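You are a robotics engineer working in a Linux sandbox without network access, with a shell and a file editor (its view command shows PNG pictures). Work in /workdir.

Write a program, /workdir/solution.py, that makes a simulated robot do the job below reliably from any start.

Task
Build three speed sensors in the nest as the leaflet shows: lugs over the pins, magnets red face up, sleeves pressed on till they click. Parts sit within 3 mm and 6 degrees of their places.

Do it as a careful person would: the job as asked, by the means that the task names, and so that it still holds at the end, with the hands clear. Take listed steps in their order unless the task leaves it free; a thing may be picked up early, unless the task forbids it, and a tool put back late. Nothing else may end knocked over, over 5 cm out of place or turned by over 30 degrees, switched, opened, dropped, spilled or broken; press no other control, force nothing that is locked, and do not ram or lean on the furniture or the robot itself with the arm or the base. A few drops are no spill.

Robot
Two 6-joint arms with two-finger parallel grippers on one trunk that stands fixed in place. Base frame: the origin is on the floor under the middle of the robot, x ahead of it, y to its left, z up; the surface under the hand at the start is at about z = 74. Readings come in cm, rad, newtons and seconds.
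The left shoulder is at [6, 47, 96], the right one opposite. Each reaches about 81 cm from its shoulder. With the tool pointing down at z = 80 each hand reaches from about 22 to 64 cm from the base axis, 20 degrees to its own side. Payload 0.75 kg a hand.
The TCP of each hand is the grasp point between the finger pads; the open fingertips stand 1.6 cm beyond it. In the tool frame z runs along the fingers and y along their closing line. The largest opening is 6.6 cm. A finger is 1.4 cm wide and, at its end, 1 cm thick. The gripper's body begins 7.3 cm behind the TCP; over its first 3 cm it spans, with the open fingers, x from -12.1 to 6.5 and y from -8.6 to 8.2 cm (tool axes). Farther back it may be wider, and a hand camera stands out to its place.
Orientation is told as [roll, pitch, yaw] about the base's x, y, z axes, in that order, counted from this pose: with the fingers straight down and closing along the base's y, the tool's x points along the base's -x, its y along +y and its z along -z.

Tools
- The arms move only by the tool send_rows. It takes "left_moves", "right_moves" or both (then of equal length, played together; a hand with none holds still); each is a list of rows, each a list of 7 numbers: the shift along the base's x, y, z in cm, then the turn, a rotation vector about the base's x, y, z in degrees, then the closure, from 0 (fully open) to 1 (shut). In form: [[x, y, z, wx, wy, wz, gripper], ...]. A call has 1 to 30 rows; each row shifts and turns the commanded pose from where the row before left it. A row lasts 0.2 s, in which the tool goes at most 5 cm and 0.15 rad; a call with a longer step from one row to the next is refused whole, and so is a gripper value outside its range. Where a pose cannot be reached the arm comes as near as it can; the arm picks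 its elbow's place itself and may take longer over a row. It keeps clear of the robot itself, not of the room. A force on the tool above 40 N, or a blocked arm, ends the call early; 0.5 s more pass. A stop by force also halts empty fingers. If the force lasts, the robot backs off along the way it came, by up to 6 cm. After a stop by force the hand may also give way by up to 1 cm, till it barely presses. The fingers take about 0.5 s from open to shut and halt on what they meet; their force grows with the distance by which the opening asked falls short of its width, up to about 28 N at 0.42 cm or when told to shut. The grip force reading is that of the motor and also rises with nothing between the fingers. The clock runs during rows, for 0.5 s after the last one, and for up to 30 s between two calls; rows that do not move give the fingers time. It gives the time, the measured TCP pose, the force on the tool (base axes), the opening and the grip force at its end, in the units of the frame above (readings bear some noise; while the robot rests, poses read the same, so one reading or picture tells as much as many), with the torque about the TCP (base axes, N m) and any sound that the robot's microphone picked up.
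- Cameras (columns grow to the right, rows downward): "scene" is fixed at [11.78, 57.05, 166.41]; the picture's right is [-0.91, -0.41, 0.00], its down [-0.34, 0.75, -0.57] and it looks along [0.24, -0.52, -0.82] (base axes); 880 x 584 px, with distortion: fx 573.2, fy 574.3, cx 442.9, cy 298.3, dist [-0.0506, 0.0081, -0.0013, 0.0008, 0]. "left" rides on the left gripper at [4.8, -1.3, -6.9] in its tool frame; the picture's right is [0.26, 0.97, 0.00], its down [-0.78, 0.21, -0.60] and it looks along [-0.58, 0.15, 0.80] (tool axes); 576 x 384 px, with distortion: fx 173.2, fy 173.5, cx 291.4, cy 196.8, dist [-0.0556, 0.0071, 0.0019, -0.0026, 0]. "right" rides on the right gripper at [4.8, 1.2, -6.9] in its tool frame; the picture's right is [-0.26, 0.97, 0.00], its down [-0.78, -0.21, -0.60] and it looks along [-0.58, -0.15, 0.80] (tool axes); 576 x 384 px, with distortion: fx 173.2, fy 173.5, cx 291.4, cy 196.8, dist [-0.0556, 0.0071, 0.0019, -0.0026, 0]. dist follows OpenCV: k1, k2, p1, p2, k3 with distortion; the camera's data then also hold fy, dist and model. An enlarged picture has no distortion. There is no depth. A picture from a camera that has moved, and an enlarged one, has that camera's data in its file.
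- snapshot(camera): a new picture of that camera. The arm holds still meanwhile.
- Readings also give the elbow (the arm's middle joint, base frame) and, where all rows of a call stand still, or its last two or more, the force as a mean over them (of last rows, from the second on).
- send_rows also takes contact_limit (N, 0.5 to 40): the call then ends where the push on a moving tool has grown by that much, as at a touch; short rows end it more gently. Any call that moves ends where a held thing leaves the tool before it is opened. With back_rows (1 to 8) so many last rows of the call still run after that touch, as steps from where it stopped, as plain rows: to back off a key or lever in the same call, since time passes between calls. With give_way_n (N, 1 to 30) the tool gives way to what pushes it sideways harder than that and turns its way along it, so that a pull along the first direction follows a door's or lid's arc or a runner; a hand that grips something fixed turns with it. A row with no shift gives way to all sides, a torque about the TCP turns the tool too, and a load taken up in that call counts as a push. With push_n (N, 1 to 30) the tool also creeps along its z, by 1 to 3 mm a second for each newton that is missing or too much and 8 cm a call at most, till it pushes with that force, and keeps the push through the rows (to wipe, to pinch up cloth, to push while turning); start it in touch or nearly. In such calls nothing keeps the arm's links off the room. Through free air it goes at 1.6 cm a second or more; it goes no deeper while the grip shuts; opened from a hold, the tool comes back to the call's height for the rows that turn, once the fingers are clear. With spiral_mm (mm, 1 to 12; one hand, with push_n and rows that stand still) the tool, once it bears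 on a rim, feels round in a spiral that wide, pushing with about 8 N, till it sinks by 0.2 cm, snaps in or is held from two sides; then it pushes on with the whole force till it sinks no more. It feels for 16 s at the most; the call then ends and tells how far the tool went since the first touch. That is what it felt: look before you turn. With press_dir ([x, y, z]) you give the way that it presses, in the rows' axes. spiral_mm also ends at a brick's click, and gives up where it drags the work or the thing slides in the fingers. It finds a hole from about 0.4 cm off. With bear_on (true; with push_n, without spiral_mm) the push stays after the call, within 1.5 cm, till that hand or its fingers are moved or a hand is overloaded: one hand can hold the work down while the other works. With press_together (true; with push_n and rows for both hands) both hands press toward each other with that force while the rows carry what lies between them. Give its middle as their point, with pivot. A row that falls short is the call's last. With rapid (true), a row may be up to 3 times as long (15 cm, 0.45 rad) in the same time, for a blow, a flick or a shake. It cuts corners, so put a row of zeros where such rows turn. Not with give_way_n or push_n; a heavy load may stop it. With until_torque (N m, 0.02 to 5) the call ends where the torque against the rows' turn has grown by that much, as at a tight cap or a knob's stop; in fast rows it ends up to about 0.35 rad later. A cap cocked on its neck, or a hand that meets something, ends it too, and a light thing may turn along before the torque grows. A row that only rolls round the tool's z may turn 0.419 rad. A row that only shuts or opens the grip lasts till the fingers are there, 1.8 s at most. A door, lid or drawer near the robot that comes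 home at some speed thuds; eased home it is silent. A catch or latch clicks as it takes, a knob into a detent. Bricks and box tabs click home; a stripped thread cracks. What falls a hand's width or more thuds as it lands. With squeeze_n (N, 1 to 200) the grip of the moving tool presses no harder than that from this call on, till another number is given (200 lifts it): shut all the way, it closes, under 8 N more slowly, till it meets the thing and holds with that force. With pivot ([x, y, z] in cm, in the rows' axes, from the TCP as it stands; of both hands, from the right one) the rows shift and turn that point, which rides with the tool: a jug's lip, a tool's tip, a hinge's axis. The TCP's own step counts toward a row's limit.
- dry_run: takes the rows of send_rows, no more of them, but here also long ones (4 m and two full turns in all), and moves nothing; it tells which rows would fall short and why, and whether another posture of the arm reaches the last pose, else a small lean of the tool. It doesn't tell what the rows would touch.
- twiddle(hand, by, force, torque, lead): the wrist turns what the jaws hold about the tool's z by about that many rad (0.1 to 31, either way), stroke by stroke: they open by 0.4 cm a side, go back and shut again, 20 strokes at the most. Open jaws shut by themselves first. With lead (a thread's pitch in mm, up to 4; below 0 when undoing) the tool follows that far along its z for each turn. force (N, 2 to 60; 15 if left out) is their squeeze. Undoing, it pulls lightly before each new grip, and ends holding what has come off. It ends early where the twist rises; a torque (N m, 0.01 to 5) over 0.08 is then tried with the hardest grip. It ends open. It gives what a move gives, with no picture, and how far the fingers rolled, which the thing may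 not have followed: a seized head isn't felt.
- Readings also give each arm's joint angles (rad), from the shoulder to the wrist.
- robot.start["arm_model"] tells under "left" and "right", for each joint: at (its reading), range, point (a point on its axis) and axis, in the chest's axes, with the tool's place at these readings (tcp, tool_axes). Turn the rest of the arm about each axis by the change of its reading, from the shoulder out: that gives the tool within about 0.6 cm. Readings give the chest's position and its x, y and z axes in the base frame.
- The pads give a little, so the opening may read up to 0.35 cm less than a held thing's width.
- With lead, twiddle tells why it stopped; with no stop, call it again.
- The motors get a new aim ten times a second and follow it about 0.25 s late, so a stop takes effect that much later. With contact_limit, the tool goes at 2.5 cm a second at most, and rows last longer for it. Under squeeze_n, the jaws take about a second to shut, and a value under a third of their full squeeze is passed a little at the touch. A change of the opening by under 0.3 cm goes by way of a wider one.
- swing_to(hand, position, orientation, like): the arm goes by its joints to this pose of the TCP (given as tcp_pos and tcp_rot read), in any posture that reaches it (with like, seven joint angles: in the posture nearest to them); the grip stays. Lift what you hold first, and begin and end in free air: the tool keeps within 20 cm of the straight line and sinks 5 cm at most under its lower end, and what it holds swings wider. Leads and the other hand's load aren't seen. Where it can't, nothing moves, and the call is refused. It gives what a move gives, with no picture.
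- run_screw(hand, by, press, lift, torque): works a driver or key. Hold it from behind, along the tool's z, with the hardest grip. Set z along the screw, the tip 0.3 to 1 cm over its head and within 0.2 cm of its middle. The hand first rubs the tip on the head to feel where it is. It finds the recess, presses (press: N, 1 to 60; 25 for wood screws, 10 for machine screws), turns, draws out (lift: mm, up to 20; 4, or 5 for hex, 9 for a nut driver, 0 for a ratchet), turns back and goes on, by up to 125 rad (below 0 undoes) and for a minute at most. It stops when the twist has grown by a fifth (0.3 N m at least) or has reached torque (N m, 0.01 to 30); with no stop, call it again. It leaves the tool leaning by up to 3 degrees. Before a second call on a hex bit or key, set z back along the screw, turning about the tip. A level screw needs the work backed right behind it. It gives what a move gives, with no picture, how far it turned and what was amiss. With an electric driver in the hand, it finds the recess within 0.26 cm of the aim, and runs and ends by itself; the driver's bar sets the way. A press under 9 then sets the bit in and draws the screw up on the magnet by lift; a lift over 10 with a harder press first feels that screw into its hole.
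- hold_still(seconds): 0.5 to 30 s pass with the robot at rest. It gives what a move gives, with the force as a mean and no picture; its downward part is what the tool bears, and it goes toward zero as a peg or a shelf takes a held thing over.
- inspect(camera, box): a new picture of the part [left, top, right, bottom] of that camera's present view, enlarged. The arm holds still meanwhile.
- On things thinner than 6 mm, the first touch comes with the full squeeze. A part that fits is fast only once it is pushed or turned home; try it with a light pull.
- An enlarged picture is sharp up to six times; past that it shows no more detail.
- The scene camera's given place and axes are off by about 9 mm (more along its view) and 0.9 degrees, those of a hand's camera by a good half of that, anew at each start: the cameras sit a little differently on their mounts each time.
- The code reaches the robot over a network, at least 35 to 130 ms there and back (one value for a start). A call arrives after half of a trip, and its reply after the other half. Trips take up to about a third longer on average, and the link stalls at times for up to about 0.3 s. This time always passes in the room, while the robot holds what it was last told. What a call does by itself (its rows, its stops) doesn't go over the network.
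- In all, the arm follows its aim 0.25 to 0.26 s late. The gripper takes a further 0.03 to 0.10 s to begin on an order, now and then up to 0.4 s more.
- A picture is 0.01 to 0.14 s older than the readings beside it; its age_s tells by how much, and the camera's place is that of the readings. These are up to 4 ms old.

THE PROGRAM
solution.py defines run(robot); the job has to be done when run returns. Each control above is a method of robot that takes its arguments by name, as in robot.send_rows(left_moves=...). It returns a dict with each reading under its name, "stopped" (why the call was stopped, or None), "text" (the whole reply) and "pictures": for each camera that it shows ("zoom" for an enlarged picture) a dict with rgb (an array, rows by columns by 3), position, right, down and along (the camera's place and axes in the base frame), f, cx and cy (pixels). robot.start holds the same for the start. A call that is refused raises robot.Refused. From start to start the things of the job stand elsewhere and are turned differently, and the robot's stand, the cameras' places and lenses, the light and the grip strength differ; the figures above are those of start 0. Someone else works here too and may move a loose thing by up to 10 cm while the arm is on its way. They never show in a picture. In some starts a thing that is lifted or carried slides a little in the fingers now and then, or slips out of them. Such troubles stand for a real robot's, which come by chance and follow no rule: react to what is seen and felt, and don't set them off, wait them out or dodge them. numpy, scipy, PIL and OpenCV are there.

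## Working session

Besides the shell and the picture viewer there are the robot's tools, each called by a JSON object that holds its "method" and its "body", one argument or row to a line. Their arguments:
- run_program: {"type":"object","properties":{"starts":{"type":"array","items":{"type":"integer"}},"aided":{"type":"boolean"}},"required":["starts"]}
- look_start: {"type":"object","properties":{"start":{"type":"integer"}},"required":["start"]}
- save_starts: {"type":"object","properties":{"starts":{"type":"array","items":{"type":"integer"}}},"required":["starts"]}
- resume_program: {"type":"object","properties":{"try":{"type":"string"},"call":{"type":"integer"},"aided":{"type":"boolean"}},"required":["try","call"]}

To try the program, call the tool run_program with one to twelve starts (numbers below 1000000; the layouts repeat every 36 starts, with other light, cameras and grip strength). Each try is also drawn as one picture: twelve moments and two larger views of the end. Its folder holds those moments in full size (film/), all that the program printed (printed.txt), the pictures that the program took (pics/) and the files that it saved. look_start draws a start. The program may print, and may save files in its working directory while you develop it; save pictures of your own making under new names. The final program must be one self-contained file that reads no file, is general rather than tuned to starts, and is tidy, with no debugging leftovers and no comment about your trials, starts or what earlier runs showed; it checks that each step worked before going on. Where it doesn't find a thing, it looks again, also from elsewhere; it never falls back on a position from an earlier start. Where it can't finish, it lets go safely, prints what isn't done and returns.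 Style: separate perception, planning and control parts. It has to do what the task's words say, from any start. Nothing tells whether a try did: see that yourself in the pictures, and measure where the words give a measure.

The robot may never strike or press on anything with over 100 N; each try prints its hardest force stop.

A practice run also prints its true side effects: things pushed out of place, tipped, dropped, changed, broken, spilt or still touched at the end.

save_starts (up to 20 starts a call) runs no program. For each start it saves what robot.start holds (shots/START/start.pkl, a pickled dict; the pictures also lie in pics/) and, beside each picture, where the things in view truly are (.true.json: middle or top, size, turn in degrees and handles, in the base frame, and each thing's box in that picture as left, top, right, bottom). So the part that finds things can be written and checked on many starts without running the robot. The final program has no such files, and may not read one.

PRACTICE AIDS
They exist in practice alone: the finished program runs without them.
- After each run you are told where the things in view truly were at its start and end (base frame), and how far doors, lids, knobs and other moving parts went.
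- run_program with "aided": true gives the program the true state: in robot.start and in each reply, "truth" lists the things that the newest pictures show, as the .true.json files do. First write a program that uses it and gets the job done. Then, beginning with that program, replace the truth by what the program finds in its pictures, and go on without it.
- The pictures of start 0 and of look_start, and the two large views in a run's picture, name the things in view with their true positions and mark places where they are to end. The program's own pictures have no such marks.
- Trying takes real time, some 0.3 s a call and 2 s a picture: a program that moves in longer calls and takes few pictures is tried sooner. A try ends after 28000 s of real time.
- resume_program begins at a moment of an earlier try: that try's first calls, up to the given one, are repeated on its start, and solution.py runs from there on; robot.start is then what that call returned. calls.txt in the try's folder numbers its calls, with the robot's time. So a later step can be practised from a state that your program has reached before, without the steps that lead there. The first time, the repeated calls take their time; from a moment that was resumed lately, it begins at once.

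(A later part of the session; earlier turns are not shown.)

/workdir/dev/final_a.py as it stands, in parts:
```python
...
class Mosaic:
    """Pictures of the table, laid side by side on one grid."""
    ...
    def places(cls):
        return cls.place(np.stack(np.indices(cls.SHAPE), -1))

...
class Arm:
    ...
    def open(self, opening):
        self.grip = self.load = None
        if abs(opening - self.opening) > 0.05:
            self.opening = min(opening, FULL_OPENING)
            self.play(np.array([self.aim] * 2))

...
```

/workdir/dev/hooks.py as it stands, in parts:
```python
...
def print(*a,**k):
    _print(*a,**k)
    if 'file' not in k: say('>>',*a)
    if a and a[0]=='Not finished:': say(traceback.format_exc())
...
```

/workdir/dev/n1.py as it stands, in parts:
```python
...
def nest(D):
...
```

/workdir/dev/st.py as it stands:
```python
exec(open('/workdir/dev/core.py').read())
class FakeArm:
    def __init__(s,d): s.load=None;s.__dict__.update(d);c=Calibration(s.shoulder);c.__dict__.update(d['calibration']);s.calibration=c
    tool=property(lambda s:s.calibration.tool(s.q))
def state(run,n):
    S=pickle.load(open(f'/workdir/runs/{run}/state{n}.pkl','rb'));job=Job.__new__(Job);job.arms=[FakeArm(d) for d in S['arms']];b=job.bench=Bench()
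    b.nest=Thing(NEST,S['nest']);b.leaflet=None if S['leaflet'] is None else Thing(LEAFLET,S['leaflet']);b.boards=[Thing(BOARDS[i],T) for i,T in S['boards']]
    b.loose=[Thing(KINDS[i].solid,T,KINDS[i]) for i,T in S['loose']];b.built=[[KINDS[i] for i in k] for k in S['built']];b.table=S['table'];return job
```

{"method": "run_program", "body": {
  "starts": [20,21,22,23,24,25]
}}

```text
start 20: the program ran to its end; ended at 4263 s after 1623 calls; force stops 0; side effects: none; picture: runs/032_start20/film.png
truly, at the start (base frame, cm): sensor head middle [64.4, 34.9, 77.2], turned 88.0 degrees; seal ring middle [48.5, -15.6, 74.9], turned -91.0 degrees; ring magnet middle [64.9, 12.3, 74.4], turned -177.0 degrees; copper coil middle [64.0, -28.5, 74.8], turned 93.0 degrees; sensor head middle [44.6, 18.7, 75.2], turned -125.0 degrees; seal ring middle [40.7, -10.4, 74.4], turned -29.0 degrees; ring magnet middle [39.2, 10.5, 74.4], turned 64.0 degrees; copper coil middle [45.2, -39.4, 74.8], turned -36.0 degrees; sensor head middle [37.6, 30.8, 77.2], turned -164.0 degrees; seal ring middle [35.8, -17.2, 74.4], turned 49.0 degrees; ring magnet middle [40.7, 6.7, 74.4], turned 14.0 degrees; copper coil middle [52.6, -14.9, 74.8], turned -179.0 degrees; sensor sleeve middle [42.2, -16.9, 76.6], turned -108.0 degrees; sensor sleeve middle [65.5, 5.6, 75.8], turned -142.0 degrees; sensor sleeve middle [59.3, 1.3, 75.8], turned 53.0 degrees; coil kit board middle [49.5, -25.5, 74.6], turned -90.0 degrees
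truly, at the end (base frame, cm): sensor head middle [50.4, 9.6, 78.2], turned -90.0 degrees; seal ring middle [51.3, 1.9, 77.7], turned -136.0 degrees; sensor head middle [50.4, -5.5, 78.2], turned -90.0 degrees; seal ring middle [51.2, 9.6, 77.7], turned -44.0 degrees; ring magnet middle [51.2, 9.6, 79.1], turned 62.0 degrees; copper coil middle [51.2, -5.5, 80.3], turned 54.0 degrees; sensor head middle [50.5, 2.0, 78.1], turned -90.0 degrees; seal ring middle [51.3, -5.5, 77.7], turned 113.0 degrees; ring magnet middle [51.2, -5.5, 79.1], turned 21.0 degrees; sensor sleeve middle [51.3, 2.0, 79.9], turned -17.0 degrees; sensor sleeve middle [51.3, -5.5, 79.9], turned -126.0 degrees; sensor sleeve middle [51.3, 9.6, 79.9], turned 28.0 degrees; head kit board middle [49.5, 29.5, 75.2], turned -90.0 degrees; coil kit board middle [49.5, -25.5, 74.6], turned -90.0 degrees
Setback: the right arm was stopped: out of reach
Setback: the fingers do not get to the sleeve
Setback: the fingers do not get to the sleeve
Setback: a sleeve is not where it was seen
Sensor 1 is built.
Sensor 2 is built.
Sensor 3 is built.

start 21: the program ran to its end; ended at 1481 s after 868 calls; force stops 0; side effects: none; picture: runs/032_start21/film.png
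truly, at the start (base frame, cm): sensor head middle [30.0, 11.1, 77.2], turned -165.0 degrees; seal ring middle [29.9, -10.4, 74.4], turned -39.0 degrees; ring magnet middle [52.2, 8.8, 74.4], turned -39.0 degrees; copper coil middle [50.1, 3.2, 74.8], turned -101.0 degrees; sensor head middle [40.0, 17.5, 77.2], turned -17.0 degrees; seal ring middle [29.6, -4.1, 74.4], turned -17.0 degrees; ring magnet middle [27.4, 27.3, 74.4], turned -160.0 degrees; copper coil middle [51.1, -12.0, 74.8], turned -3.0 degrees; sensor head middle [34.9, 46.9, 77.2], turned 128.0 degrees; seal ring middle [41.5, -38.6, 74.4], turned 114.0 degrees; ring magnet middle [45.8, 39.4, 74.4], turned 125.0 degrees; copper coil middle [27.6, 4.8, 74.8], turned -14.0 degrees; sensor sleeve middle [34.7, -43.1, 75.8], turned -160.0 degrees; sensor sleeve middle [49.2, 8.8, 75.2], turned -97.0 degrees; sensor sleeve middle [55.6, -28.6, 75.8], turned 72.0 degrees; coil kit board middle [39.5, -25.5, 74.6], turned -90.0 degrees
truly, at the end (base frame, cm): sensor head middle [40.4, 9.5, 78.1], turned -90.0 degrees; seal ring middle [41.4, 2.0, 77.7], turned 7.0 degrees; copper coil middle [41.3, 2.0, 80.3], turned -67.0 degrees; sensor head middle [40.5, 2.0, 78.1], turned -90.0 degrees; seal ring middle [41.3, 9.6, 77.7], turned -2.0 degrees; ring magnet middle [41.2, 9.6, 79.1], turned -175.0 degrees; copper coil middle [41.2, -5.5, 80.3], turned -4.0 degrees; sensor head middle [40.4, -5.5, 78.2], turned -90.0 degrees; seal ring middle [41.2, -5.6, 77.7], turned 144.0 degrees; copper coil middle [41.3, 9.6, 80.3], turned -21.0 degrees; sensor sleeve middle [41.3, -5.5, 79.9], turned -116.0 degrees; sensor sleeve middle [41.3, 9.5, 79.9], turned 179.0 degrees; sensor sleeve middle [41.3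, 2.0, 79.9], turned 118.0 degrees; head kit board middle [39.5, 29.5, 75.2], turned -90.0 degrees; coil kit board middle [39.5, -25.5, 74.6], turned -90.0 degrees
Sensor 1 is built.
Sensor 2 is built.
Sensor 3 is built.

start 22: the program ran to its end; ended at 1301 s after 862 calls; force stops 0; side effects: none; picture: runs/032_start22/film.png
truly, at the start (base frame, cm): sensor head middle [39.7, 44.0, 77.2], turned 98.0 degrees; seal ring middle [27.4, -10.9, 74.4], turned 123.0 degrees; ring magnet middle [52.8, 22.4, 74.4], turned 63.0 degrees; copper coil middle [27.8, 5.6, 74.8], turned 0.0 degrees; sensor head middle [31.8, 44.1, 77.2], turned 141.0 degrees; seal ring middle [26.8, -17.3, 74.4], turned -171.0 degrees; ring magnet middle [54.8, 14.9, 74.4], turned 130.0 degrees; copper coil middle [45.9, -40.9, 74.8], turned -104.0 degrees; sensor head middle [28.6, 12.7, 77.2], turned 26.0 degrees; seal ring middle [27.9, -25.2, 74.4], turned 108.0 degrees; ring magnet middle [26.9, 18.8, 74.4], turned -155.0 degrees; copper coil middle [36.9, -12.5, 74.8], turned 124.0 degrees; sensor sleeve middle [30.5, -5.4, 75.8], turned 114.0 degrees; sensor sleeve middle [52.2, -2.5, 75.8], turned -6.0 degrees; sensor sleeve middle [38.0, -17.3, 76.6], turned -47.0 degrees; head kit board middle [39.5, 29.5, 75.2], turned -90.0 degrees
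truly, at the end (base frame, cm): sensor head middle [40.4, -5.5, 78.2], turned -90.0 degrees; seal ring middle [41.3, 2.0, 77.7], turned 47.0 degrees; ring magnet middle [41.3, 9.5, 79.1], turned 64.0 degrees; copper coil middle [41.3, 9.5, 80.3], turned -21.0 degrees; sensor head middle [40.4, 2.0, 78.1], turned -90.0 degrees; seal ring middle [41.3, 9.5, 77.7], turned 91.0 degrees; ring magnet middle [41.2, -5.6, 79.1], turned 97.0 degrees; sensor head middle [40.5, 9.5, 78.2], turned -90.0 degrees; seal ring middle [41.3, -5.6, 77.7], turned 123.0 degrees; ring magnet middle [41.3, 2.0, 79.1], turned -121.0 degrees; copper coil middle [41.3, 2.0, 80.3], turned 108.0 degrees; sensor sleeve middle [41.3, 9.5, 79.9], turned 128.0 degrees; sensor sleeve middle [41.3, 2.0, 79.9], turned 9.0 degrees; sensor sleeve middle [41.3, -5.5, 79.9], turned -49.0 degrees; head kit board middle [39.5, 29.5, 75.2], turned -90.0 degrees; coil kit board middle [39.5, -25.5, 74.6], turned -90.0 degrees
Setback: a magnet is not where it was seen
Sensor 1 is built.
Sensor 2 is built.
Sensor 3 is built.

start 23: the program ran to its end; ended at 1741 s after 921 calls; force stops 0; side effects: none; picture: runs/032_start23/film.png
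truly, at the start (base frame, cm): sensor head middle [32.9, 11.5, 77.2], turned 111.0 degrees; seal ring middle [44.2, -29.7, 75.1], turned -155.0 degrees; ring magnet middle [36.5, 5.5, 74.4], turned -140.0 degrees; copper coil middle [50.2, -37.1, 74.8], turned -129.0 degrees; sensor head middle [57.7, 22.2, 77.2], turned 162.0 degrees; seal ring middle [31.7, -27.9, 74.4], turned -179.0 degrees; ring magnet middle [56.8, 7.6, 74.4], turned -14.0 degrees; copper coil middle [59.1, 3.3, 74.8], turned -21.0 degrees; sensor head middle [55.7, 34.8, 77.2], turned -124.0 degrees; seal ring middle [38.5, -11.9, 75.2], turned -73.0 degrees; ring magnet middle [36.6, 37.2, 75.2], turned 123.0 degrees; copper coil middle [36.3, 1.2, 74.8], turned -17.0 degrees; sensor sleeve middle [33.1, -16.0, 75.8], turned 165.0 degrees; sensor sleeve middle [57.4, -23.4, 75.8], turned 18.0 degrees; sensor sleeve middle [55.3, -7.0, 75.8], turned 42.0 degrees; coil kit board middle [44.5, -20.5, 74.6], turned -90.0 degrees
truly, at the end (base frame, cm): sensor head middle [45.5, -0.5, 78.2], turned -90.0 degrees; seal ring middle [46.2, 7.1, 77.7], turned -4.0 degrees; ring magnet middle [46.3, 7.0, 79.1], turned -124.0 degrees; copper coil middle [46.3, -0.5, 80.3], turned -77.0 degrees; sensor head middle [45.5, 7.1, 78.1], turned -90.0 degrees; seal ring middle [46.3, -0.5, 77.7], turned -73.0 degrees; ring magnet middle [46.3, -0.5, 79.1], turned -32.0 degrees; copper coil middle [46.3, 7.1, 80.3], turned -62.0 degrees; sensor head middle [45.5, 14.5, 78.2], turned -90.0 degrees; seal ring middle [46.3, 14.5, 77.7], turned -88.0 degrees; ring magnet middle [46.4, 14.4, 79.1], turned 83.0 degrees; copper coil middle [46.4, 14.4, 80.3], turned -4.0 degrees; sensor sleeve middle [46.3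, 14.5, 79.9], turned -134.0 degrees; sensor sleeve middle [46.3, -0.5, 79.9], turned 30.0 degrees; sensor sleeve middle [46.3, 7.1, 79.9], turned 2.0 degrees; head kit board middle [40.3, 35.4, 75.2], turned -85.0 degrees
Setback: a coil is not where it was seen
Sensor 1 is built.
Sensor 2 is built.
Sensor 3 is built.

start 24: the program ran to its end; ended at 1472 s after 898 calls; force stops 0; side effects: none; picture: runs/032_start24/film.png
truly, at the start (base frame, cm): sensor head middle [39.4, 9.1, 75.2], turned -151.0 degrees; seal ring middle [41.3, -47.6, 74.4], turned 149.0 degrees; ring magnet middle [57.5, 26.7, 74.4], turned -57.0 degrees; copper coil middle [57.1, -37.1, 74.8], turned 34.0 degrees; sensor head middle [54.7, 19.9, 77.2], turned 79.0 degrees; seal ring middle [35.3, -8.5, 74.4], turned -141.0 degrees; ring magnet middle [56.6, 6.0, 74.4], turned 87.0 degrees; copper coil middle [37.4, -13.7, 74.8], turned -174.0 degrees; sensor head middle [39.4, 35.5, 77.2], turned 115.0 degrees; seal ring middle [35.4, -23.5, 74.4], turned -106.0 degrees; ring magnet middle [34.6, 10.8, 74.4], turned -29.0 degrees; copper coil middle [38.7, -53.9, 74.8], turned -142.0 degrees; sensor sleeve middle [52.0, -23.0, 75.8], turned 125.0 degrees; sensor sleeve middle [32.9, -16.4, 75.8], turned 32.0 degrees; sensor sleeve middle [55.6, -12.5, 75.8], turned -26.0 degrees; coil kit board middle [44.5, -35.5, 74.6], turned -90.0 degrees
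truly, at the end (base frame, cm): sensor head middle [45.4, -15.5, 78.2], turned -90.0 degrees; seal ring middle [46.2, -8.0, 77.7], turned -167.0 degrees; sensor head middle [45.5, -0.5, 78.1], turned -90.0 degrees; seal ring middle [46.4, -0.5, 77.7], turned -140.0 degrees; ring magnet middle [46.4, -0.5, 79.1], turned 87.0 degrees; copper coil middle [46.2, -8.0, 80.3], turned -152.0 degrees; sensor head middle [45.4, -8.0, 78.1], turned -90.0 degrees; seal ring middle [46.2, -15.6, 77.7], turned -106.0 degrees; ring magnet middle [46.2, -15.5, 79.1], turned -13.0 degrees; sensor sleeve middle [46.3, -15.5, 79.9], turned 140.0 degrees; sensor sleeve middle [46.3, -8.0, 79.9], turned 31.0 degrees; sensor sleeve middle [46.3, -0.5, 79.9], turned -42.0 degrees; coil kit board middle [44.5, -35.5, 74.6], turned -90.0 degrees; head kit board middle [44.3, 19.3, 75.2], turned -91.0 degrees
Setback: the fingers did not close on the head
Sensor 1 is built.
Sensor 2 is built.
Sensor 3 is built.

start 25: the program ran to its end; ended at 2063 s after 1063 calls; force stops 0; side effects: none; picture: runs/032_start25/film.png
truly, at the start (base frame, cm): sensor head middle [53.2, 26.2, 77.2], turned 121.0 degrees; seal ring middle [25.3, -12.2, 74.4], turned 43.0 degrees; ring magnet middle [29.5, 12.1, 74.4], turned 144.0 degrees; copper coil middle [58.8, -34.0, 74.8], turned 97.0 degrees; sensor head middle [48.6, 6.7, 77.2], turned 148.0 degrees; seal ring middle [25.5, -32.2, 74.4], turned -69.0 degrees; ring magnet middle [56.5, 31.8, 74.4], turned -90.0 degrees; copper coil middle [31.8, -11.5, 74.8], turned 21.0 degrees; sensor head middle [28.6, 27.1, 77.2], turned -58.0 degrees; seal ring middle [51.1, -8.2, 74.4], turned -109.0 degrees; ring magnet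 middle [28.2, 20.2, 74.4], turned -165.0 degrees; copper coil middle [38.6, -23.4, 75.6], turned 12.0 degrees; sensor sleeve middle [28.0, -0.5, 75.8], turned -26.0 degrees; sensor sleeve middle [30.8, -18.6, 76.6], turned 43.0 degrees; sensor sleeve middle [48.0, -21.6, 76.6], turned -157.0 degrees; head kit board middle [39.5, 29.5, 75.2], turned -90.0 degrees
truly, at the end (base frame, cm): sensor head middle [40.5, 2.0, 78.1], turned -90.0 degrees; seal ring middle [41.3, -5.5, 77.7], turned 88.0 degrees; ring magnet middle [41.3, -5.4, 79.1], turned 113.0 degrees; copper coil middle [41.4, 2.0, 80.3], turned 141.0 degrees; sensor head middle [40.5, 9.6, 78.1], turned -90.0 degrees; seal ring middle [41.4, 9.6, 77.7], turned -176.0 degrees; ring magnet middle [41.4, 2.0, 79.1], turned -114.0 degrees; copper coil middle [41.3, 9.6, 80.3], turned 37.0 degrees; sensor head middle [40.5, -5.4, 78.1], turned -90.0 degrees; seal ring middle [41.3, 2.0, 77.7], turned -78.0 degrees; ring magnet middle [41.3, 9.5, 79.1], turned -159.0 degrees; copper coil middle [41.3, -5.5, 80.3], turned 24.0 degrees; sensor sleeve middle [41.3, 9.6, 79.9], turned -10.0 degrees; sensor sleeve middle [41.3, -5.4, 79.9], turned 44.0 degrees; sensor sleeve middle [41.3, 2.0, 79.9], turned -127.0 degrees; head kit board middle [39.5, 29.5, 75.2], turned -90.0 degrees
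Sensor 1 is built.
Sensor 2 is built.
Sensor 3 is built.
```

```bash
cd /workdir; grep -n "MOVE\|>> \|!!" runs/032_start20/log.txt | sed 's/  */ /g' | cut -d: -f2- | cut -c1-130
```

```text
[702 2844s] MOVE sleeve [59.33 1.56 75.78] tilt 0.0 yaw -0 to 1 stops 169
[731 2904s] MOVE head [37.25 30.9 77.21] tilt 0.0 yaw -73 to 1 stops 1
[803 2990s] MOVE head [63.97 35.4 77.13] tilt 0.0 yaw 178 to 2 stops 1
[844 3051s] MOVE head [44.44 18.8 75.22] tilt 90.5 yaw 56 to 0 stops 289
[876 3119s] MOVE head [41.08 -5.06 77.42] tilt 0.2 yaw -90 to 0 stops 1
[915 3178s] MOVE ring [ 35.93 -17.09 74.37] tilt 0.0 yaw 0 to 0 stops 2
[956 3230s] MOVE ring [ 48.7 -15.41 74.8 ] tilt 21.2 yaw 90 to 1 stops 2
[994 3276s] MOVE ring [ 40.87 -10.33 74.39] tilt 0.0 yaw -0 to 2 stops 2
[1033 3330s] MOVE magnet [39.13 10.62 74.46] tilt 0.0 yaw 0 to 2 stops 1
[1075 3378s] MOVE magnet [40.59 6.74 74.51] tilt 0.0 yaw 0 to 0 stops 1
[1116 3433s] MOVE magnet [64.77 12.73 74.46] tilt 0.0 yaw -0 to 1 stops 1
[1158 3488s] MOVE coil [ 64.29 -28.28 74.74] tilt 0.0 yaw -0 to 1 stops 2
[1201 3548s] MOVE coil [ 52.67 -14.71 74.83] tilt 89.7 yaw 90 to 0 stops 170
[1210 3578s] !! None ['right hand out of reach, approached as far as the arm can: row 24 (row 24: joint 2 at its end (1 is at the 
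[1210 3578s] >> Setback: the right arm was stopped: out of reach
[1211 3580s] MOVE coil [ 45.49 -39.31 74.66] tilt 0.0 yaw -0 to 0 stops 2
[1248 3631s] MOVE coil [ 52.65 -14.69 74.69] tilt 89.7 yaw 91 to 2 stops 170
[1281 3700s] MOVE coil [ 38.06 -12.96 74.84] tilt 89.8 yaw 43 to 2 stops 2
[1320 3767s] MOVE sleeve [39.13 -0.23 75.89] tilt 0.9 yaw -44 to 2 stops 1
[1360 3813s] !! None ['heard: snap']
[1366 3820s] MOVE sleeve [42.32 84.84 75.31] tilt 85.7 yaw -180 to 1 stops 1
[1385 3851s] >> Setback: the fingers do not get to the sleeve
[1386 3853s] MOVE sleeve [65.56 5.96 75.75] tilt 0.0 yaw -0 to 0 stops 169
[1435 3922s] !! None ['heard: snap']
[1441 3929s] MOVE sleeve [42.21 84.76 75.31] tilt 87.7 yaw 180 to 1 stops 169
[1460 3961s] >> Setback: the fingers do not get to the sleeve
[1461 3964s] MOVE sleeve [42.84 84.4 74.73] tilt 87.5 yaw 180 to 1 stops 169
[1463 3969s] >> Setback: a sleeve is not where it was seen
[1572 4181s] MOVE sleeve [ 42.36 -16.69 76.45] tilt 0.0 yaw -0 to 1 stops 1
[1609 4235s] !! None ['heard: snap']
[1623 4263s] >> Sensor 1 is built.
[1623 4263s] >> Sensor 2 is built.
[1623 4263s] >> Sensor 3 is built.
```

```bash
cd /workdir && grep -B9 -A12 ">> Setback" runs/032_start24/log.txt | grep -v "recheck\|STATE" | sed 's/  */ /g' | cut -c1-190; grep -h "boards" runs/032_start23/log.txt runs/032_start24/log.txt
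```

```text
[252 576s] MOVE head [40.38 6.5 75.36] tilt 89.9 yaw -151 to 0 stops 289
[252 576s] grasp left cost 31.3 d 1.88 lean -7 az -61 q [-0.87 0.98 0.97 -0.04 1.33 0.22]
[254 589s] #29 confirm head e0.53 c0.62 n232 moved [ 0.02 -0.07 -0. ] [-2.13 0.74 0.51]
[254 589s] grasp left cost 31.4 d 1.88 lean -6 az -61 q [-0.85 0.97 1. -0.07 1.3 0.23]
[258 595s] #32 confirm head e0.65 c0.56 n466 moved [-0. 0.04 0.04] [ 1.54 0.16 -0.56]
[264 603s] lined: left -0.22 rt [-0.2 0.2] turn [ 0. -0. -0.2] Fz 3.1 [0.7 0.3] [0. 0.4] [-1.6 -0.5] [-1. 1.] [-0.6 0.4]
[265 604s] closed 1.2 22.9
[266 606s] >> Setback: the fingers did not close on the head
[276 619s] #33 identify head e0.83 c0.66 n434 [39.53 8.89 75.36] tilt 90.1 yaw -152
[276 619s] MOVE head [39.53 8.89 75.36] tilt 90.1 yaw -152 to 0 stops 289
[276 619s] grasp left cost 10.2 d 1.88 lean -38 az -241 q [-0.77 0.6 1.98 -1.83 0.23 -1.09]
[279 650s] #34 confirm head e0.87 c0.69 n239 moved [ 0.02 0.12 -0.05] [-0.26 0.59 0.13]
[279 650s] grasp left cost 10.2 d 1.88 lean -38 az -241 q [-0.76 0.6 1.98 -1.8 0.24 -1.12]
[283 655s] #37 confirm head e0.85 c0.76 n424 moved [0.03 0.02 0. ] [ 0.1 -0.23 0.04]
[292 666s] lined: left 0.23 rt [2.2 1. ] turn [-0.3 -1.3 0.6] Fz 17.2 [-0.2 0.7] [-0.5 1. ] [-0.6 0.9] [-1. -1.7] [0. 1.2] [1.6 1.4] [1.8 1.4] [2.2 1. ]
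[300 676s] lined: left 0.23 rt [1.3 0.5] turn [-0.2 -0.8 0.1] Fz 16.5 [-0.5 -1.1] [-0.2 0.2] [-0.4 -0.4] [0. 0.1] [-0.1 0.5] [0.7 0.5] [1. 0.1]
[301 678s] closed 1.74 22.7
[116 268s] boards ['[ 45.17 -20.04  74.  ] tilt 0.0 yaw 1', '[39.9 35.7 74. ] tilt 0.0 yaw 6']
[109 258s] boards ['[ 43.91 -35.94  74.  ] tilt 0.0 yaw -0', '[44.27 19.03 74.  ] tilt 0.0 yaw -0']
```

```bash
cd /workdir && ./lg 032_start20 0 705 "recheck\|STATE" 130 | head -150
```

```text
3 mount [0.35 -0.43 -0.31 -0.18 0.11 0.16]
4 mount [0.17 -0.19 -0.02 0.24 0.67 -0.41]
61 nest [51.31 2.22 76.5] tilt 0.0 yaw 1 [array([33., -5., 6., -61., 20., -38.]), array([13., 0., 6., -24., -25., 54.])]
98 leaflet [70.25 15.26 74.] tilt 0.0 yaw -1
106 boards ['[49.73 -25.39 74.] tilt 0.0 yaw 1', '[49.2 29.86 74.] tilt 0.0 yaw 1']
110 #0 identify coil e0.78 c0.78 n380 [64.29 -28.26 74.74] tilt 0.1 yaw 0
114 #1 identify coil e0.68 c0.60 n382 [52.71 -14.74 74.79] tilt 89.7 yaw -89
116 #2 identify coil e0.63 c0.67 n573 [52.74 -14.73 74.82] tilt 89.7 yaw 91
120 #3 identify ring e0.92 c1.00 n376 [48.7 -15.41 74.8] tilt 21.2 yaw 90
124 #4 identify coil e0.72 c0.77 n411 [45.53 -39.31 74.67] tilt 0.2 yaw -0
128 #5 identify ring e0.87 c1.00 n377 [35.93 -17.09 74.37] tilt 0.2 yaw 0
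132 #6 identify ring e0.89 c1.00 n376 [40.83 -10.3 74.44] tilt 0.2 yaw -0
138 #7 identify magnet e0.85 c0.94 n355 [40.61 6.81 74.63] tilt 0.1 yaw 0
142 #8 identify magnet e0.86 c0.91 n350 [39.12 10.56 74.53] tilt 0.7 yaw 0
146 #9 identify head e0.60 c0.62 n468 [46.48 17.41 75.23] tilt 90.0 yaw 55
148 #10 identify head e0.48 c0.66 n696 [44.5 18.76 75.2] tilt 94.6 yaw 58
152 #11 identify head e0.88 c0.74 n441 [37.25 30.9 77.21] tilt 0.2 yaw -73
156 #12 identify head e0.90 c0.93 n436 [63.97 35.4 77.13] tilt 0.4 yaw 178
160 #13 identify magnet e0.76 c0.93 n344 [64.77 12.73 74.46] tilt 2.0 yaw 0
164 #14 identify sleeve e0.34 c1.00 n301 [35.17 63.67 75.6] tilt 86.3 yaw 103
166 #15 identify magnet e0.32 c0.65 n448 [34.67 62.82 74.41] tilt 91.8 yaw -91
170 #16 identify sleeve e0.39 c1.00 n364 [53.84 63.94 75.24] tilt 89.6 yaw 101
172 #17 identify sleeve e0.28 c1.00 n438 [54.58 65.41 75.3] tilt 86.3 yaw 90
176 #18 identify magnet e0.42 c0.44 n289 [62.41 63.15 74.67] tilt 94.6 yaw -103
180 #19 identify head e0.52 c0.67 n359 [36.93 29.45 77.2] tilt 0.1 yaw 46
182 #20 identify head e0.88 c0.86 n467 [37.29 30.82 77.24] tilt 0.1 yaw -73
188 #21 identify sleeve e0.28 c1.00 n323 [34.69 -19.74 75.67] tilt 1.9 yaw -0
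190 #22 identify sleeve e0.39 c1.00 n345 [35.8 -17.14 75.88] tilt 52.9 yaw 60
194 #23 identify sleeve e0.37 c1.00 n321 [41.62 -11.25 76.04] tilt 25.3 yaw -60
196 #24 identify ring e0.89 c1.00 n514 [40.77 -10.28 74.41] tilt 0.1 yaw 0
200 #25 identify sleeve e0.24 c1.00 n380 [35.28 -4.61 73.16] tilt 61.2 yaw 180
205 #26 identify sleeve e0.83 c1.00 n375 [59.33 1.56 75.78] tilt 0.1 yaw -0
209 #27 identify sleeve e0.36 c1.00 n243 [37.36 30.49 75.83] tilt 179.3 yaw 0
211 #28 identify head e0.90 c0.96 n483 [37.26 30.93 77.18] tilt 0.2 yaw -73
217 #29 identify sleeve e0.28 c1.00 n395 [35.29 -11.67 75.32] tilt 85.6 yaw 0
219 #30 identify sleeve e0.24 c1.00 n602 [35.29 -11.65 75.22] tilt 85.6 yaw 0
223 #31 identify sleeve e0.15 c1.00 n363 [34.82 -40.6 75.48] tilt 7.2 yaw 0
227 #32 identify sleeve e0.18 c1.00 n416 [35.55 -47.12 75.09] tilt 88.3 yaw 15
232 #33 identify sleeve e0.25 c1.00 n344 [36.72 32.44 75.99] tilt 29.0 yaw 150
234 #34 identify head e0.91 c0.87 n464 [37.23 30.95 77.16] tilt 0.3 yaw -74
238 #35 identify sleeve e0.29 c1.00 n370 [32.35 19.23 74.73] tilt 90.0 yaw -89
240 #36 identify sleeve e0.28 c1.00 n460 [34.86 16.88 75.38] tilt 81.5 yaw 0
244 #37 identify magnet e0.41 c0.60 n318 [54.56 63.33 74.61] tilt 87.6 yaw 89
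246 #38 identify magnet e0.48 c0.53 n443 [53.98 63.34 74.66] tilt 89.3 yaw 88
250 #39 identify sleeve e0.22 c1.00 n390 [33.26 35.28 76.33] tilt 25.1 yaw -15
254 #40 identify sleeve e0.32 c1.00 n363 [43.13 1.26 75.5] tilt 55.8 yaw -0
257 #41 identify magnet e0.43 c0.62 n442 [45.43 2.88 74.96] tilt 94.8 yaw -180
261 #42 identify sleeve e0.33 c1.00 n388 [57.71 -0.8 76.4] tilt 58.1 yaw -0
264 #43 identify sleeve e0.83 c1.00 n538 [59.35 1.55 75.76] tilt 0.0 yaw 0
268 #44 identify sleeve e0.85 c1.00 n379 [65.56 5.96 75.75] tilt 0.1 yaw 0
272 #45 identify sleeve e0.25 c1.00 n225 [39.38 10.51 75.18] tilt 25.6 yaw 0
274 #46 identify magnet e0.85 c0.96 n379 [39.13 10.62 74.46] tilt 0.4 yaw -0
279 #47 identify sleeve e0.22 c1.00 n355 [42.93 -7.26 76.17] tilt 58.9 yaw 15
284 #48 identify magnet e0.80 c0.84 n352 [40.68 6.85 74.56] tilt 0.2 yaw 0
288 #49 identify sleeve e0.27 c1.00 n376 [63.46 36.15 75.89] tilt 25.5 yaw -120
290 #50 identify head e0.89 c0.93 n582 [64.02 35.4 77.16] tilt 0.3 yaw 178
294 #51 identify sleeve e0.21 c1.00 n350 [35. 10.94 75.38] tilt 93.3 yaw 1
298 #52 identify sleeve e0.31 c1.00 n268 [50.83 15.21 75.45] tilt 56.3 yaw -90
300 #53 identify sleeve e0.26 c1.00 n502 [50.94 15.82 76.14] tilt 23.1 yaw 45
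305 #54 identify sleeve e0.23 c1.00 n383 [66.99 -58.28 75.23] tilt 90.4 yaw -180
310 identify nothing [52. 52.4 75.]
314 #55 identify sleeve e0.31 c1.00 n358 [67.3 31.28 76.28] tilt 62.0 yaw 0
317 #56 identify sleeve e0.33 c1.00 n538 [67.48 30.06 76.15] tilt 61.0 yaw 0
354 leaflet [70.2 9.08 74.] tilt 0.0 yaw -1
369 boards ['[49.7 -25.4 74.] tilt 0.0 yaw 1', '[49.21 29.9 74.] tilt 0.0 yaw 1']
373 #57 identify magnet e0.37 c0.55 n304 [58.9 63.52 74.78] tilt 79.7 yaw -78
377 #58 identify magnet e0.31 c0.52 n301 [54.1 63.43 74.81] tilt 84.6 yaw -79
381 #59 identify sleeve e0.41 c1.00 n370 [50.08 61.87 75.03] tilt 91.7 yaw 90
383 #60 identify magnet e0.45 c0.54 n455 [50.42 63.18 74.81] tilt 90.7 yaw -91
387 #61 identify magnet e0.44 c0.70 n305 [66.2 63.63 74.53] tilt 93.9 yaw -106
390 #62 identify sleeve e0.31 c1.00 n378 [68.41 62.42 76.06] tilt 49.6 yaw -90
394 #63 identify sleeve e0.43 c1.00 n369 [51.34 85.18 75.11] tilt 90.7 yaw 0
396 #64 identify sleeve e0.43 c1.00 n554 [51.45 84.81 74.97] tilt 90.9 yaw 0
400 #65 identify sleeve e0.52 c1.00 n364 [41.99 84.99 75.16] tilt 87.6 yaw -91
402 #66 identify sleeve e0.53 c1.00 n600 [42.32 84.84 75.31] tilt 85.7 yaw -180
406 #67 identify sleeve e0.41 c1.00 n418 [41.89 91.26 75.49] tilt 79.2 yaw 103
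408 #68 identify sleeve e0.31 c1.00 n546 [42.62 89.91 76.16] tilt 25.9 yaw -45
412 #69 identify sleeve e0.45 c1.00 n353 [42.96 97.08 75.13] tilt 91.5 yaw 90
414 #70 identify sleeve e0.37 c1.00 n533 [42.43 96.88 75.29] tilt 89.5 yaw -90
418 #71 identify sleeve e0.39 c1.00 n390 [51.19 92.63 75.37] tilt 97.2 yaw 0
420 #72 identify sleeve e0.39 c1.00 n556 [50.66 94.58 75.87] tilt 58.9 yaw 0
424 #73 identify sleeve e0.33 c1.00 n309 [36.91 64.74 75.04] tilt 92.1 yaw -91
426 #74 identify magnet e0.41 c0.47 n437 [36.67 63.26 75.04] tilt 93.7 yaw -89
430 #75 identify sleeve e0.30 c1.00 n386 [33.85 65.06 75.31] tilt 84.2 yaw 90
432 #76 identify sleeve e0.25 c1.00 n550 [33.88 65.09 75.29] tilt 94.4 yaw 91
436 #77 identify sleeve e0.35 c1.00 n380 [71.9 31.74 75.96] tilt 53.8 yaw -30
438 #78 identify sleeve e0.41 c1.00 n550 [71.75 31.91 76.] tilt 57.9 yaw 0
442 #79 identify magnet e0.40 c0.66 n307 [47.28 18.67 74.81] tilt 90.7 yaw -122
444 #80 identify head e0.43 c0.63 n697 [46.56 17.49 75.28] tilt 88.0 yaw 57
449 #81 identify sleeve e0.36 c1.00 n298 [40.5 -11.09 75.38] tilt 27.6 yaw -90
451 #82 identify ring e0.89 c1.00 n470 [40.76 -10.28 74.38] tilt 0.2 yaw -0
455 #83 identify sleeve e0.27 c1.00 n392 [32.12 4.87 74.63] tilt 81.5 yaw -180
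458 #84 identify sleeve e0.26 c1.00 n586 [31.99 6.73 74.72] tilt 90.1 yaw 1
463 #85 identify sleeve e0.34 c1.00 n414 [35.38 -9.5 75.67] tilt 90.6 yaw -180
465 #86 identify sleeve e0.22 c1.00 n594 [35.43 -8.63 74.85] tilt 90.5 yaw -180
469 #87 identify sleeve e0.18 c1.00 n296 [32.23 -1.98 75.49] tilt 94.8 yaw 180
474 #88 identify magnet e0.33 c0.47 n325 [33.04 21.46 74.62] tilt 99.3 yaw 8
478 #89 identify head e0.92 c0.87 n372 [37.27 30.93 77.16] tilt 0.3 yaw -74
482 #90 identify head e0.90 c0.95 n337 [37.23 31. 77.18] tilt 0.3 yaw -74
486 #91 identify sleeve e0.46 c1.00 n340 [42.96 85.08 75.09] tilt 91.0 yaw 90
488 #92 identify sleeve e0.40 c1.00 n559 [42.37 84.81 75.17] tilt 93.4 yaw 180
493 #93 identify sleeve e0.35 c1.00 n356 [63.32 34.66 75.89] tilt 23.4 yaw 114
496 #94 identify head e0.90 c0.85 n621 [64. 35.39 77.21] tilt 0.3 yaw 178
500 #95 identify sleeve e0.24 c1.00 n263 [39.82 36.89 72.64] tilt 60.0 yaw 0
505 #96 identify sleeve e0.17 c1.00 n387 [35.32 -24.3 75.42] tilt 86.9 yaw 1
509 #97 identify magnet e0.57 c0.51 n309 [45.36 -2.39 74.4] tilt 120.4 yaw 8
512 #98 identify sleeve e0.32 c1.00 n515 [46.81 -2.3 75.12] tilt 92.9 yaw -180
517 #99 identify sleeve e0.25 c1.00 n404 [57.97 -1.04 75.28] tilt 89.9 yaw -119
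519 #100 identify sleeve e0.80 c1.00 n567 [59.36 1.56 75.8] tilt 0.1 yaw 0
524 #101 identify sleeve e0.40 c1.00 n282 [62.73 35.26 75.78] tilt 170.8 yaw 0
526 #102 identify head e0.89 c0.85 n452 [64. 35.4 77.19] tilt 0.4 yaw 178
530 #103 identify sleeve e0.23 c1.00 n277 [62.66 36.51 76.08] tilt 25.5 yaw 135
534 #104 identify sleeve e0.26 c1.00 n389 [34.8 41.08 74.92] tilt 86.2 yaw 0
536 #105 identify sleeve e0.18 c1.00 n565 [34.83 42.24 74.68] tilt 93.8 yaw 0
540 #106 identify sleeve e0.25 c1.00 n389 [32.77 56.25 75.21] tilt 90.2 yaw 151
544 #107 identify sleeve e0.37 c1.00 n387 [37.55 28.99 76.36] tilt 30.1 yaw -75
546 #108 identify head e0.89 c0.85 n566 [37.24 30.91 77.18] tilt 0.1 yaw -73
550 #109 identify magnet e0.34 c0.71 n334 [40.61 7.27 74.7] tilt 21.2 yaw -60
552 #110 identify magnet e0.84 c0.92 n525 [40.61 6.8 74.51] tilt 0.4 yaw 0
556 #111 identify sleeve e0.32 c1.00 n358 [43.71 2.15 75.09] tilt 91.4 yaw 0
559 #112 identify sleeve e0.32 c1.00 n579 [43.85 1.94 74.96] tilt 85.6 yaw 0
563 #113 identify magnet e0.45 c0.45 n321 [53.32 -9.48 74.53] tilt 87.7 yaw -97
565 #114 identify magnet e0.52 c0.43 n433 [50.9 -9.44 74.84] tilt 58.0 yaw 75
569 #115 identify sleeve e0.21 c1.00 n318 [34.37 -18.13 76.22] tilt 50.7 yaw 105
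574 #116 identify sleeve e0.31 c1.00 n373 [48.89 22.78 75.53] tilt 85.0 yaw -180
576 #117 identify sleeve e0.32 c1.00 n381 [48.37 20.82 77.18] tilt 31.0 yaw 60
580 #118 identify sleeve e0.28 c1.00 n386 [53.13 15.99 74.74] tilt 100.2 yaw -99
582 #119 identify sleeve e0.31 c1.00 n529 [50.49 15.1 75.59] tilt 5.5 yaw -0
587 #120 identify sleeve e0.23 c1.00 n383 [33.54 -41.65 75.91] tilt 24.5 yaw 30
591 #121 identify coil e0.58 c0.81 n366 [45.43 -39.37 74.55] tilt 7.2 yaw 75
593 #122 identify coil e0.70 c0.76 n559 [45.49 -39.31 74.66] tilt 0.2 yaw -0
597 #123 identify coil e0.77 c0.79 n383 [64.29 -28.28 74.74] tilt 0.2 yaw -0
634 leaflet [70.19 15.26 74.] tilt 0.0 yaw -1
642 boards ['[49.83 -25.25 74.] tilt 0.0 yaw 1', '[49.2 29.83 74.] tilt 0.0 yaw 0']
646 #124 identify sleeve e0.33 c1.00 n368 [51.35 85.74 75.63] tilt 177.9 yaw -0
648 #125 identify sleeve e0.33 c1.00 n515 [51.23 84.94 75.3] tilt 90.6 yaw 0
652 #126 identify sleeve e0.40 c1.00 n366 [51.85 92.58 75.2] tilt 86.8 yaw 91
654 #127 identify sleeve e0.42 c1.00 n580 [50.62 94.51 75.89] tilt 59.5 yaw 0
658 #128 identify magnet e0.42 c0.97 n303 [41.97 90. 75.25] tilt 85.2 yaw 89
660 #129 identify sleeve e0.31 c1.00 n587 [42.52 91.57 75.41] tilt 88.2 yaw 75
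664 #130 identify sleeve e0.42 c1.00 n357 [42.81 96.96 75.42] tilt 91.6 yaw 90
666 #131 identify sleeve e0.44 c1.00 n570 [42.63 96.9 75.4] tilt 91.5 yaw 90
670 #132 identify sleeve e0.36 c1.00 n363 [34.4 60.41 75.18] tilt 93.1 yaw 0
672 #133 identify sleeve e0.30 c1.00 n570 [34.44 60.86 74.66] tilt 93.0 yaw 0
676 #134 identify sleeve e0.24 c1.00 n236 [38.29 65.26 75.94] tilt 55.4 yaw -90
680 #135 identify sleeve e0.38 c1.00 n373 [51.36 61.76 74.97] tilt 91.9 yaw 90
682 #136 identify magnet e0.37 c0.57 n475 [52.09 62.98 74.3] tilt 175.8 yaw -0
686 #137 identify magnet e0.38 c0.46 n319 [54.68 63.44 74.71] tilt 80.5 yaw -78
690 #138 identify magnet e0.29 c0.60 n301 [49.93 62.88 74.4] tilt 175.6 yaw -0
694 #139 identify magnet e0.54 c0.64 n316 [60.54 63.35 74.9] tilt 91.3 yaw -90
```

View /workdir/runs/032_start20/film.png

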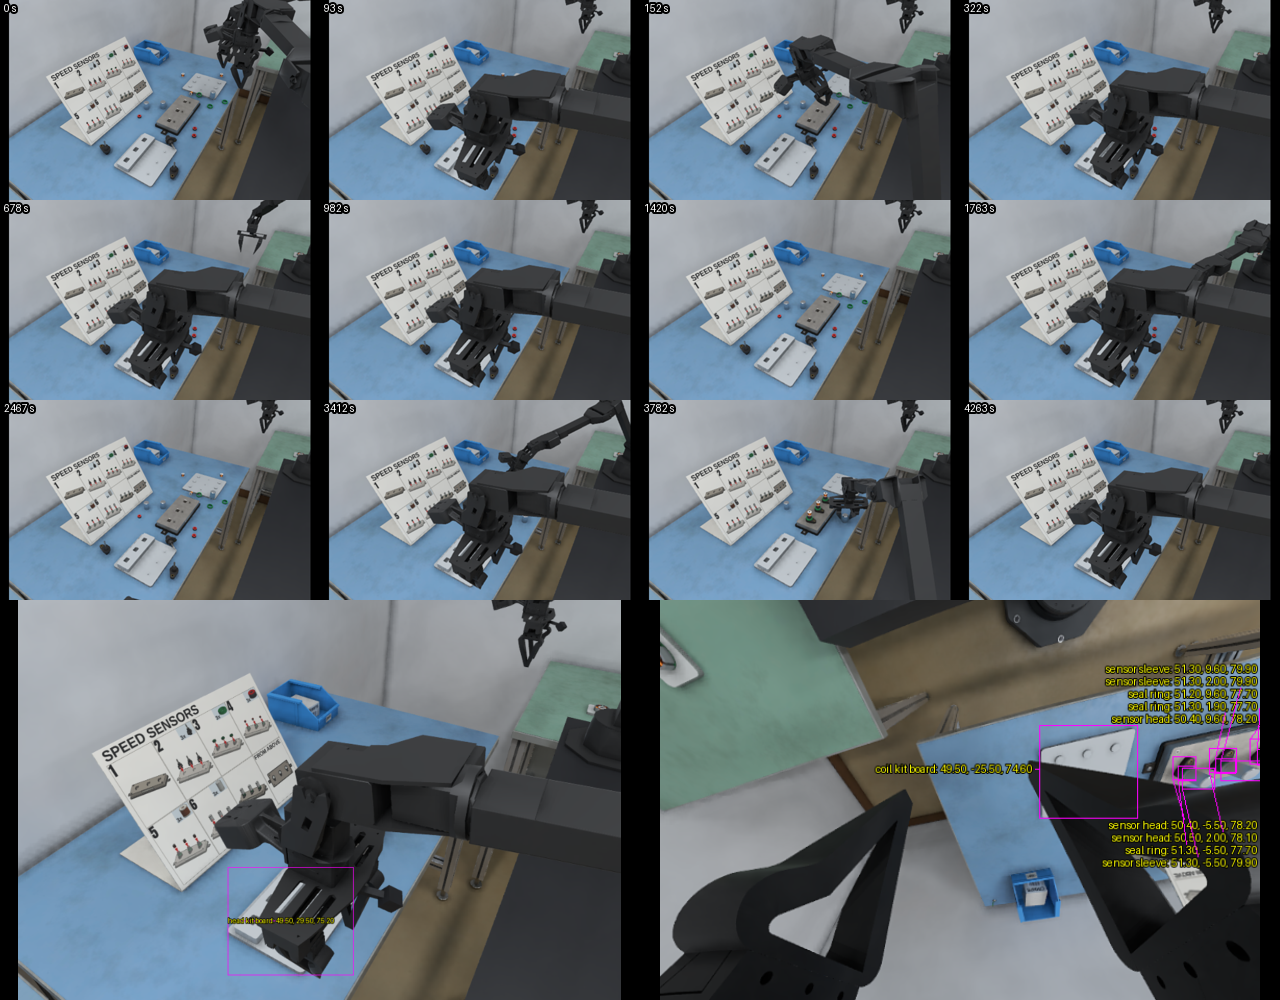

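```bash
cd /workdir && export OMP_NUM_THREADS=1 && grep "identify head" runs/032_start24/log.txt | head -8 | cut -c1-120; grep "identify head" runs/032_start20/log.txt | tail -2 | cut -c1-120; python3 dev/pv.py 032_start20 144 146 148 442 444 1572 && cp /tmp/m.png /tmp/m1.png
cat > dev/v3.py <<'E'
exec(open('/workdir/dev/st.py').read())
import os
for r in sorted(glob.glob('/workdir/runs/03[0-2]*')+glob.glob('/workdir/runs/028*')):
    ns=sorted(int(f[5:-4]) for f in os.listdir(r) if f.startswith('state'))
    if not ns: continue
    for n in (ns[0],ns[-1]):
        b=state(os.path.basename(r),n).bench;p=Mosaic.places()[b.table>0]
        print(os.path.basename(r),b.nest.T[:2,3].round(0),p.min(0)[:2]-b.nest.T[:2,3].round(0),p.max(0)[:2]-b.nest.T[:2,3].round(0),b.leaflet and (b.leaflet.T[:2,3]-b.nest.T[:2,3]).round(0),end='  ') if n==ns[0] else print(p.min(0)[1].round()-b.nest.T[1,3].round(),p.max(0)[1].round()-b.nest.T[1,3].round())
E
python3 dev/v3.py
```

```text
[117 276s]   #1 identify head e0.87 c0.90 n441 [54.59 19.33 77.47] tilt 0.4 yaw 168
[121 284s]   #2 identify head e0.94 c0.84 n427 [39.44 35.14 77.37] tilt 0.6 yaw -155
[129 302s]   #4 identify head e0.72 c0.58 n474 [39.18  8.72 75.38] tilt 90.1 yaw -151
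[131 324s]   #5 identify head e0.65 c0.60 n689 [40.38  6.5  75.36] tilt 89.9 yaw -151
[276 619s]   #33 identify head e0.83 c0.66 n434 [39.53  8.89 75.36] tilt 90.1 yaw -152
[700 2827s]   #141 identify head e0.58 c0.71 n472 [46.49 17.41 75.26] tilt 89.9 yaw 55
[702 2844s]   #142 identify head e0.76 c0.71 n658 [44.44 18.8  75.22] tilt 90.5 yaw 56
028_start37 [42. -8.] [-17.6 -58.8] [55.2 59.2] [21.  9.]  -59.0 59.0
028_start47 [42.  2.] [-16.8 -59.2] [51.6 59.6] [21. -1.]  -59.0 60.0
028_start49 [51. -4.] [-17.4 -58.4] [45.8 60. ] [20. -7.]  -58.0 60.0
028_start50 [ 47. -12.] [-17.8 -59.6] [48.6 59.6] [23.  5.]  -60.0 60.0
028_start54 [46. -3.] [-17.2 -59. ] [46.8 89. ] [21. 12.]  -59.0 89.0
028_start55 [42. -7.] [-18.  -59.8] [48.8 59.4] [23.  6.]  -60.0 59.0
030_start40 [47. -8.] [-17.4 -59.2] [47.  58.8] [17.  2.]  -59.0 59.0
030_start45 [47. -3.] [-17.  -59.4] [49.  58.6] [19. 12.]  -59.0 59.0
030_start48 [46. -3.] [-17.2 -59. ] [50.8 59.8] [19. -1.]  -59.0 60.0
030_start75 [46. -3.] [-16.8 -59.4] [47.6 59. ] [23.  4.]  -59.0 59.0
030_start83 [42.  2.] [-16.8 -59.2] [54.4 58.8] [21. -1.]  -60.0 59.0
030_start91 [42. -7.] [-18.  -59.8] [50.4 59.4] [23.  5.]  -60.0 59.0
031_start111 [46. -3.] [-16.8 -59.8] [49.6 58.6] [23.  3.]  -60.0 59.0
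031_start119 [42.  2.] [-16.8 -59.6] [51.2 59.6] [21. -0.]  -60.0 60.0
031_start76 [47. -8.] [-17.4 -59.2] [37.8 58.8] [17.  2.]  -59.0 59.0
031_start79 [47. -3.] [-17.4 -59. ] [49.4 59.4] [21. 12.]  -59.0 59.0
031_start81 [47. -3.] [-17.  -59.4] [47.8 58.6] [19. 12.]  -59.0 59.0
031_start86 [ 47. -12.] [-18.2 -59.6] [ 36.6 107.6] [23.  5.]  -60.0 108.0
032_start20 [51.  2.] [-17.4 -58.8] [44.2 60.4] [19. 13.]  -58.0 94.0
032_start21 [41.  2.] [-16.6 -58.8] [49.  93.6] [19.  5.]  -59.0 94.0
032_start22 [41.  2.] [-17.  -58.8] [54.2 58.8] [22. 11.]  -59.0 59.0
032_start23 [46.  7.] [-17.6 -58.6] [46.8 88.6] [21.  5.]  -59.0 89.0
032_start24 [46. -8.] [-17.6 -59.6] [49.6 58.8] [18.  8.]  -60.0 59.0
032_start25 [41.  2.] [-16.6 -58.4] [51.  60.4] [20. -0.]  -58.0 59.0
```

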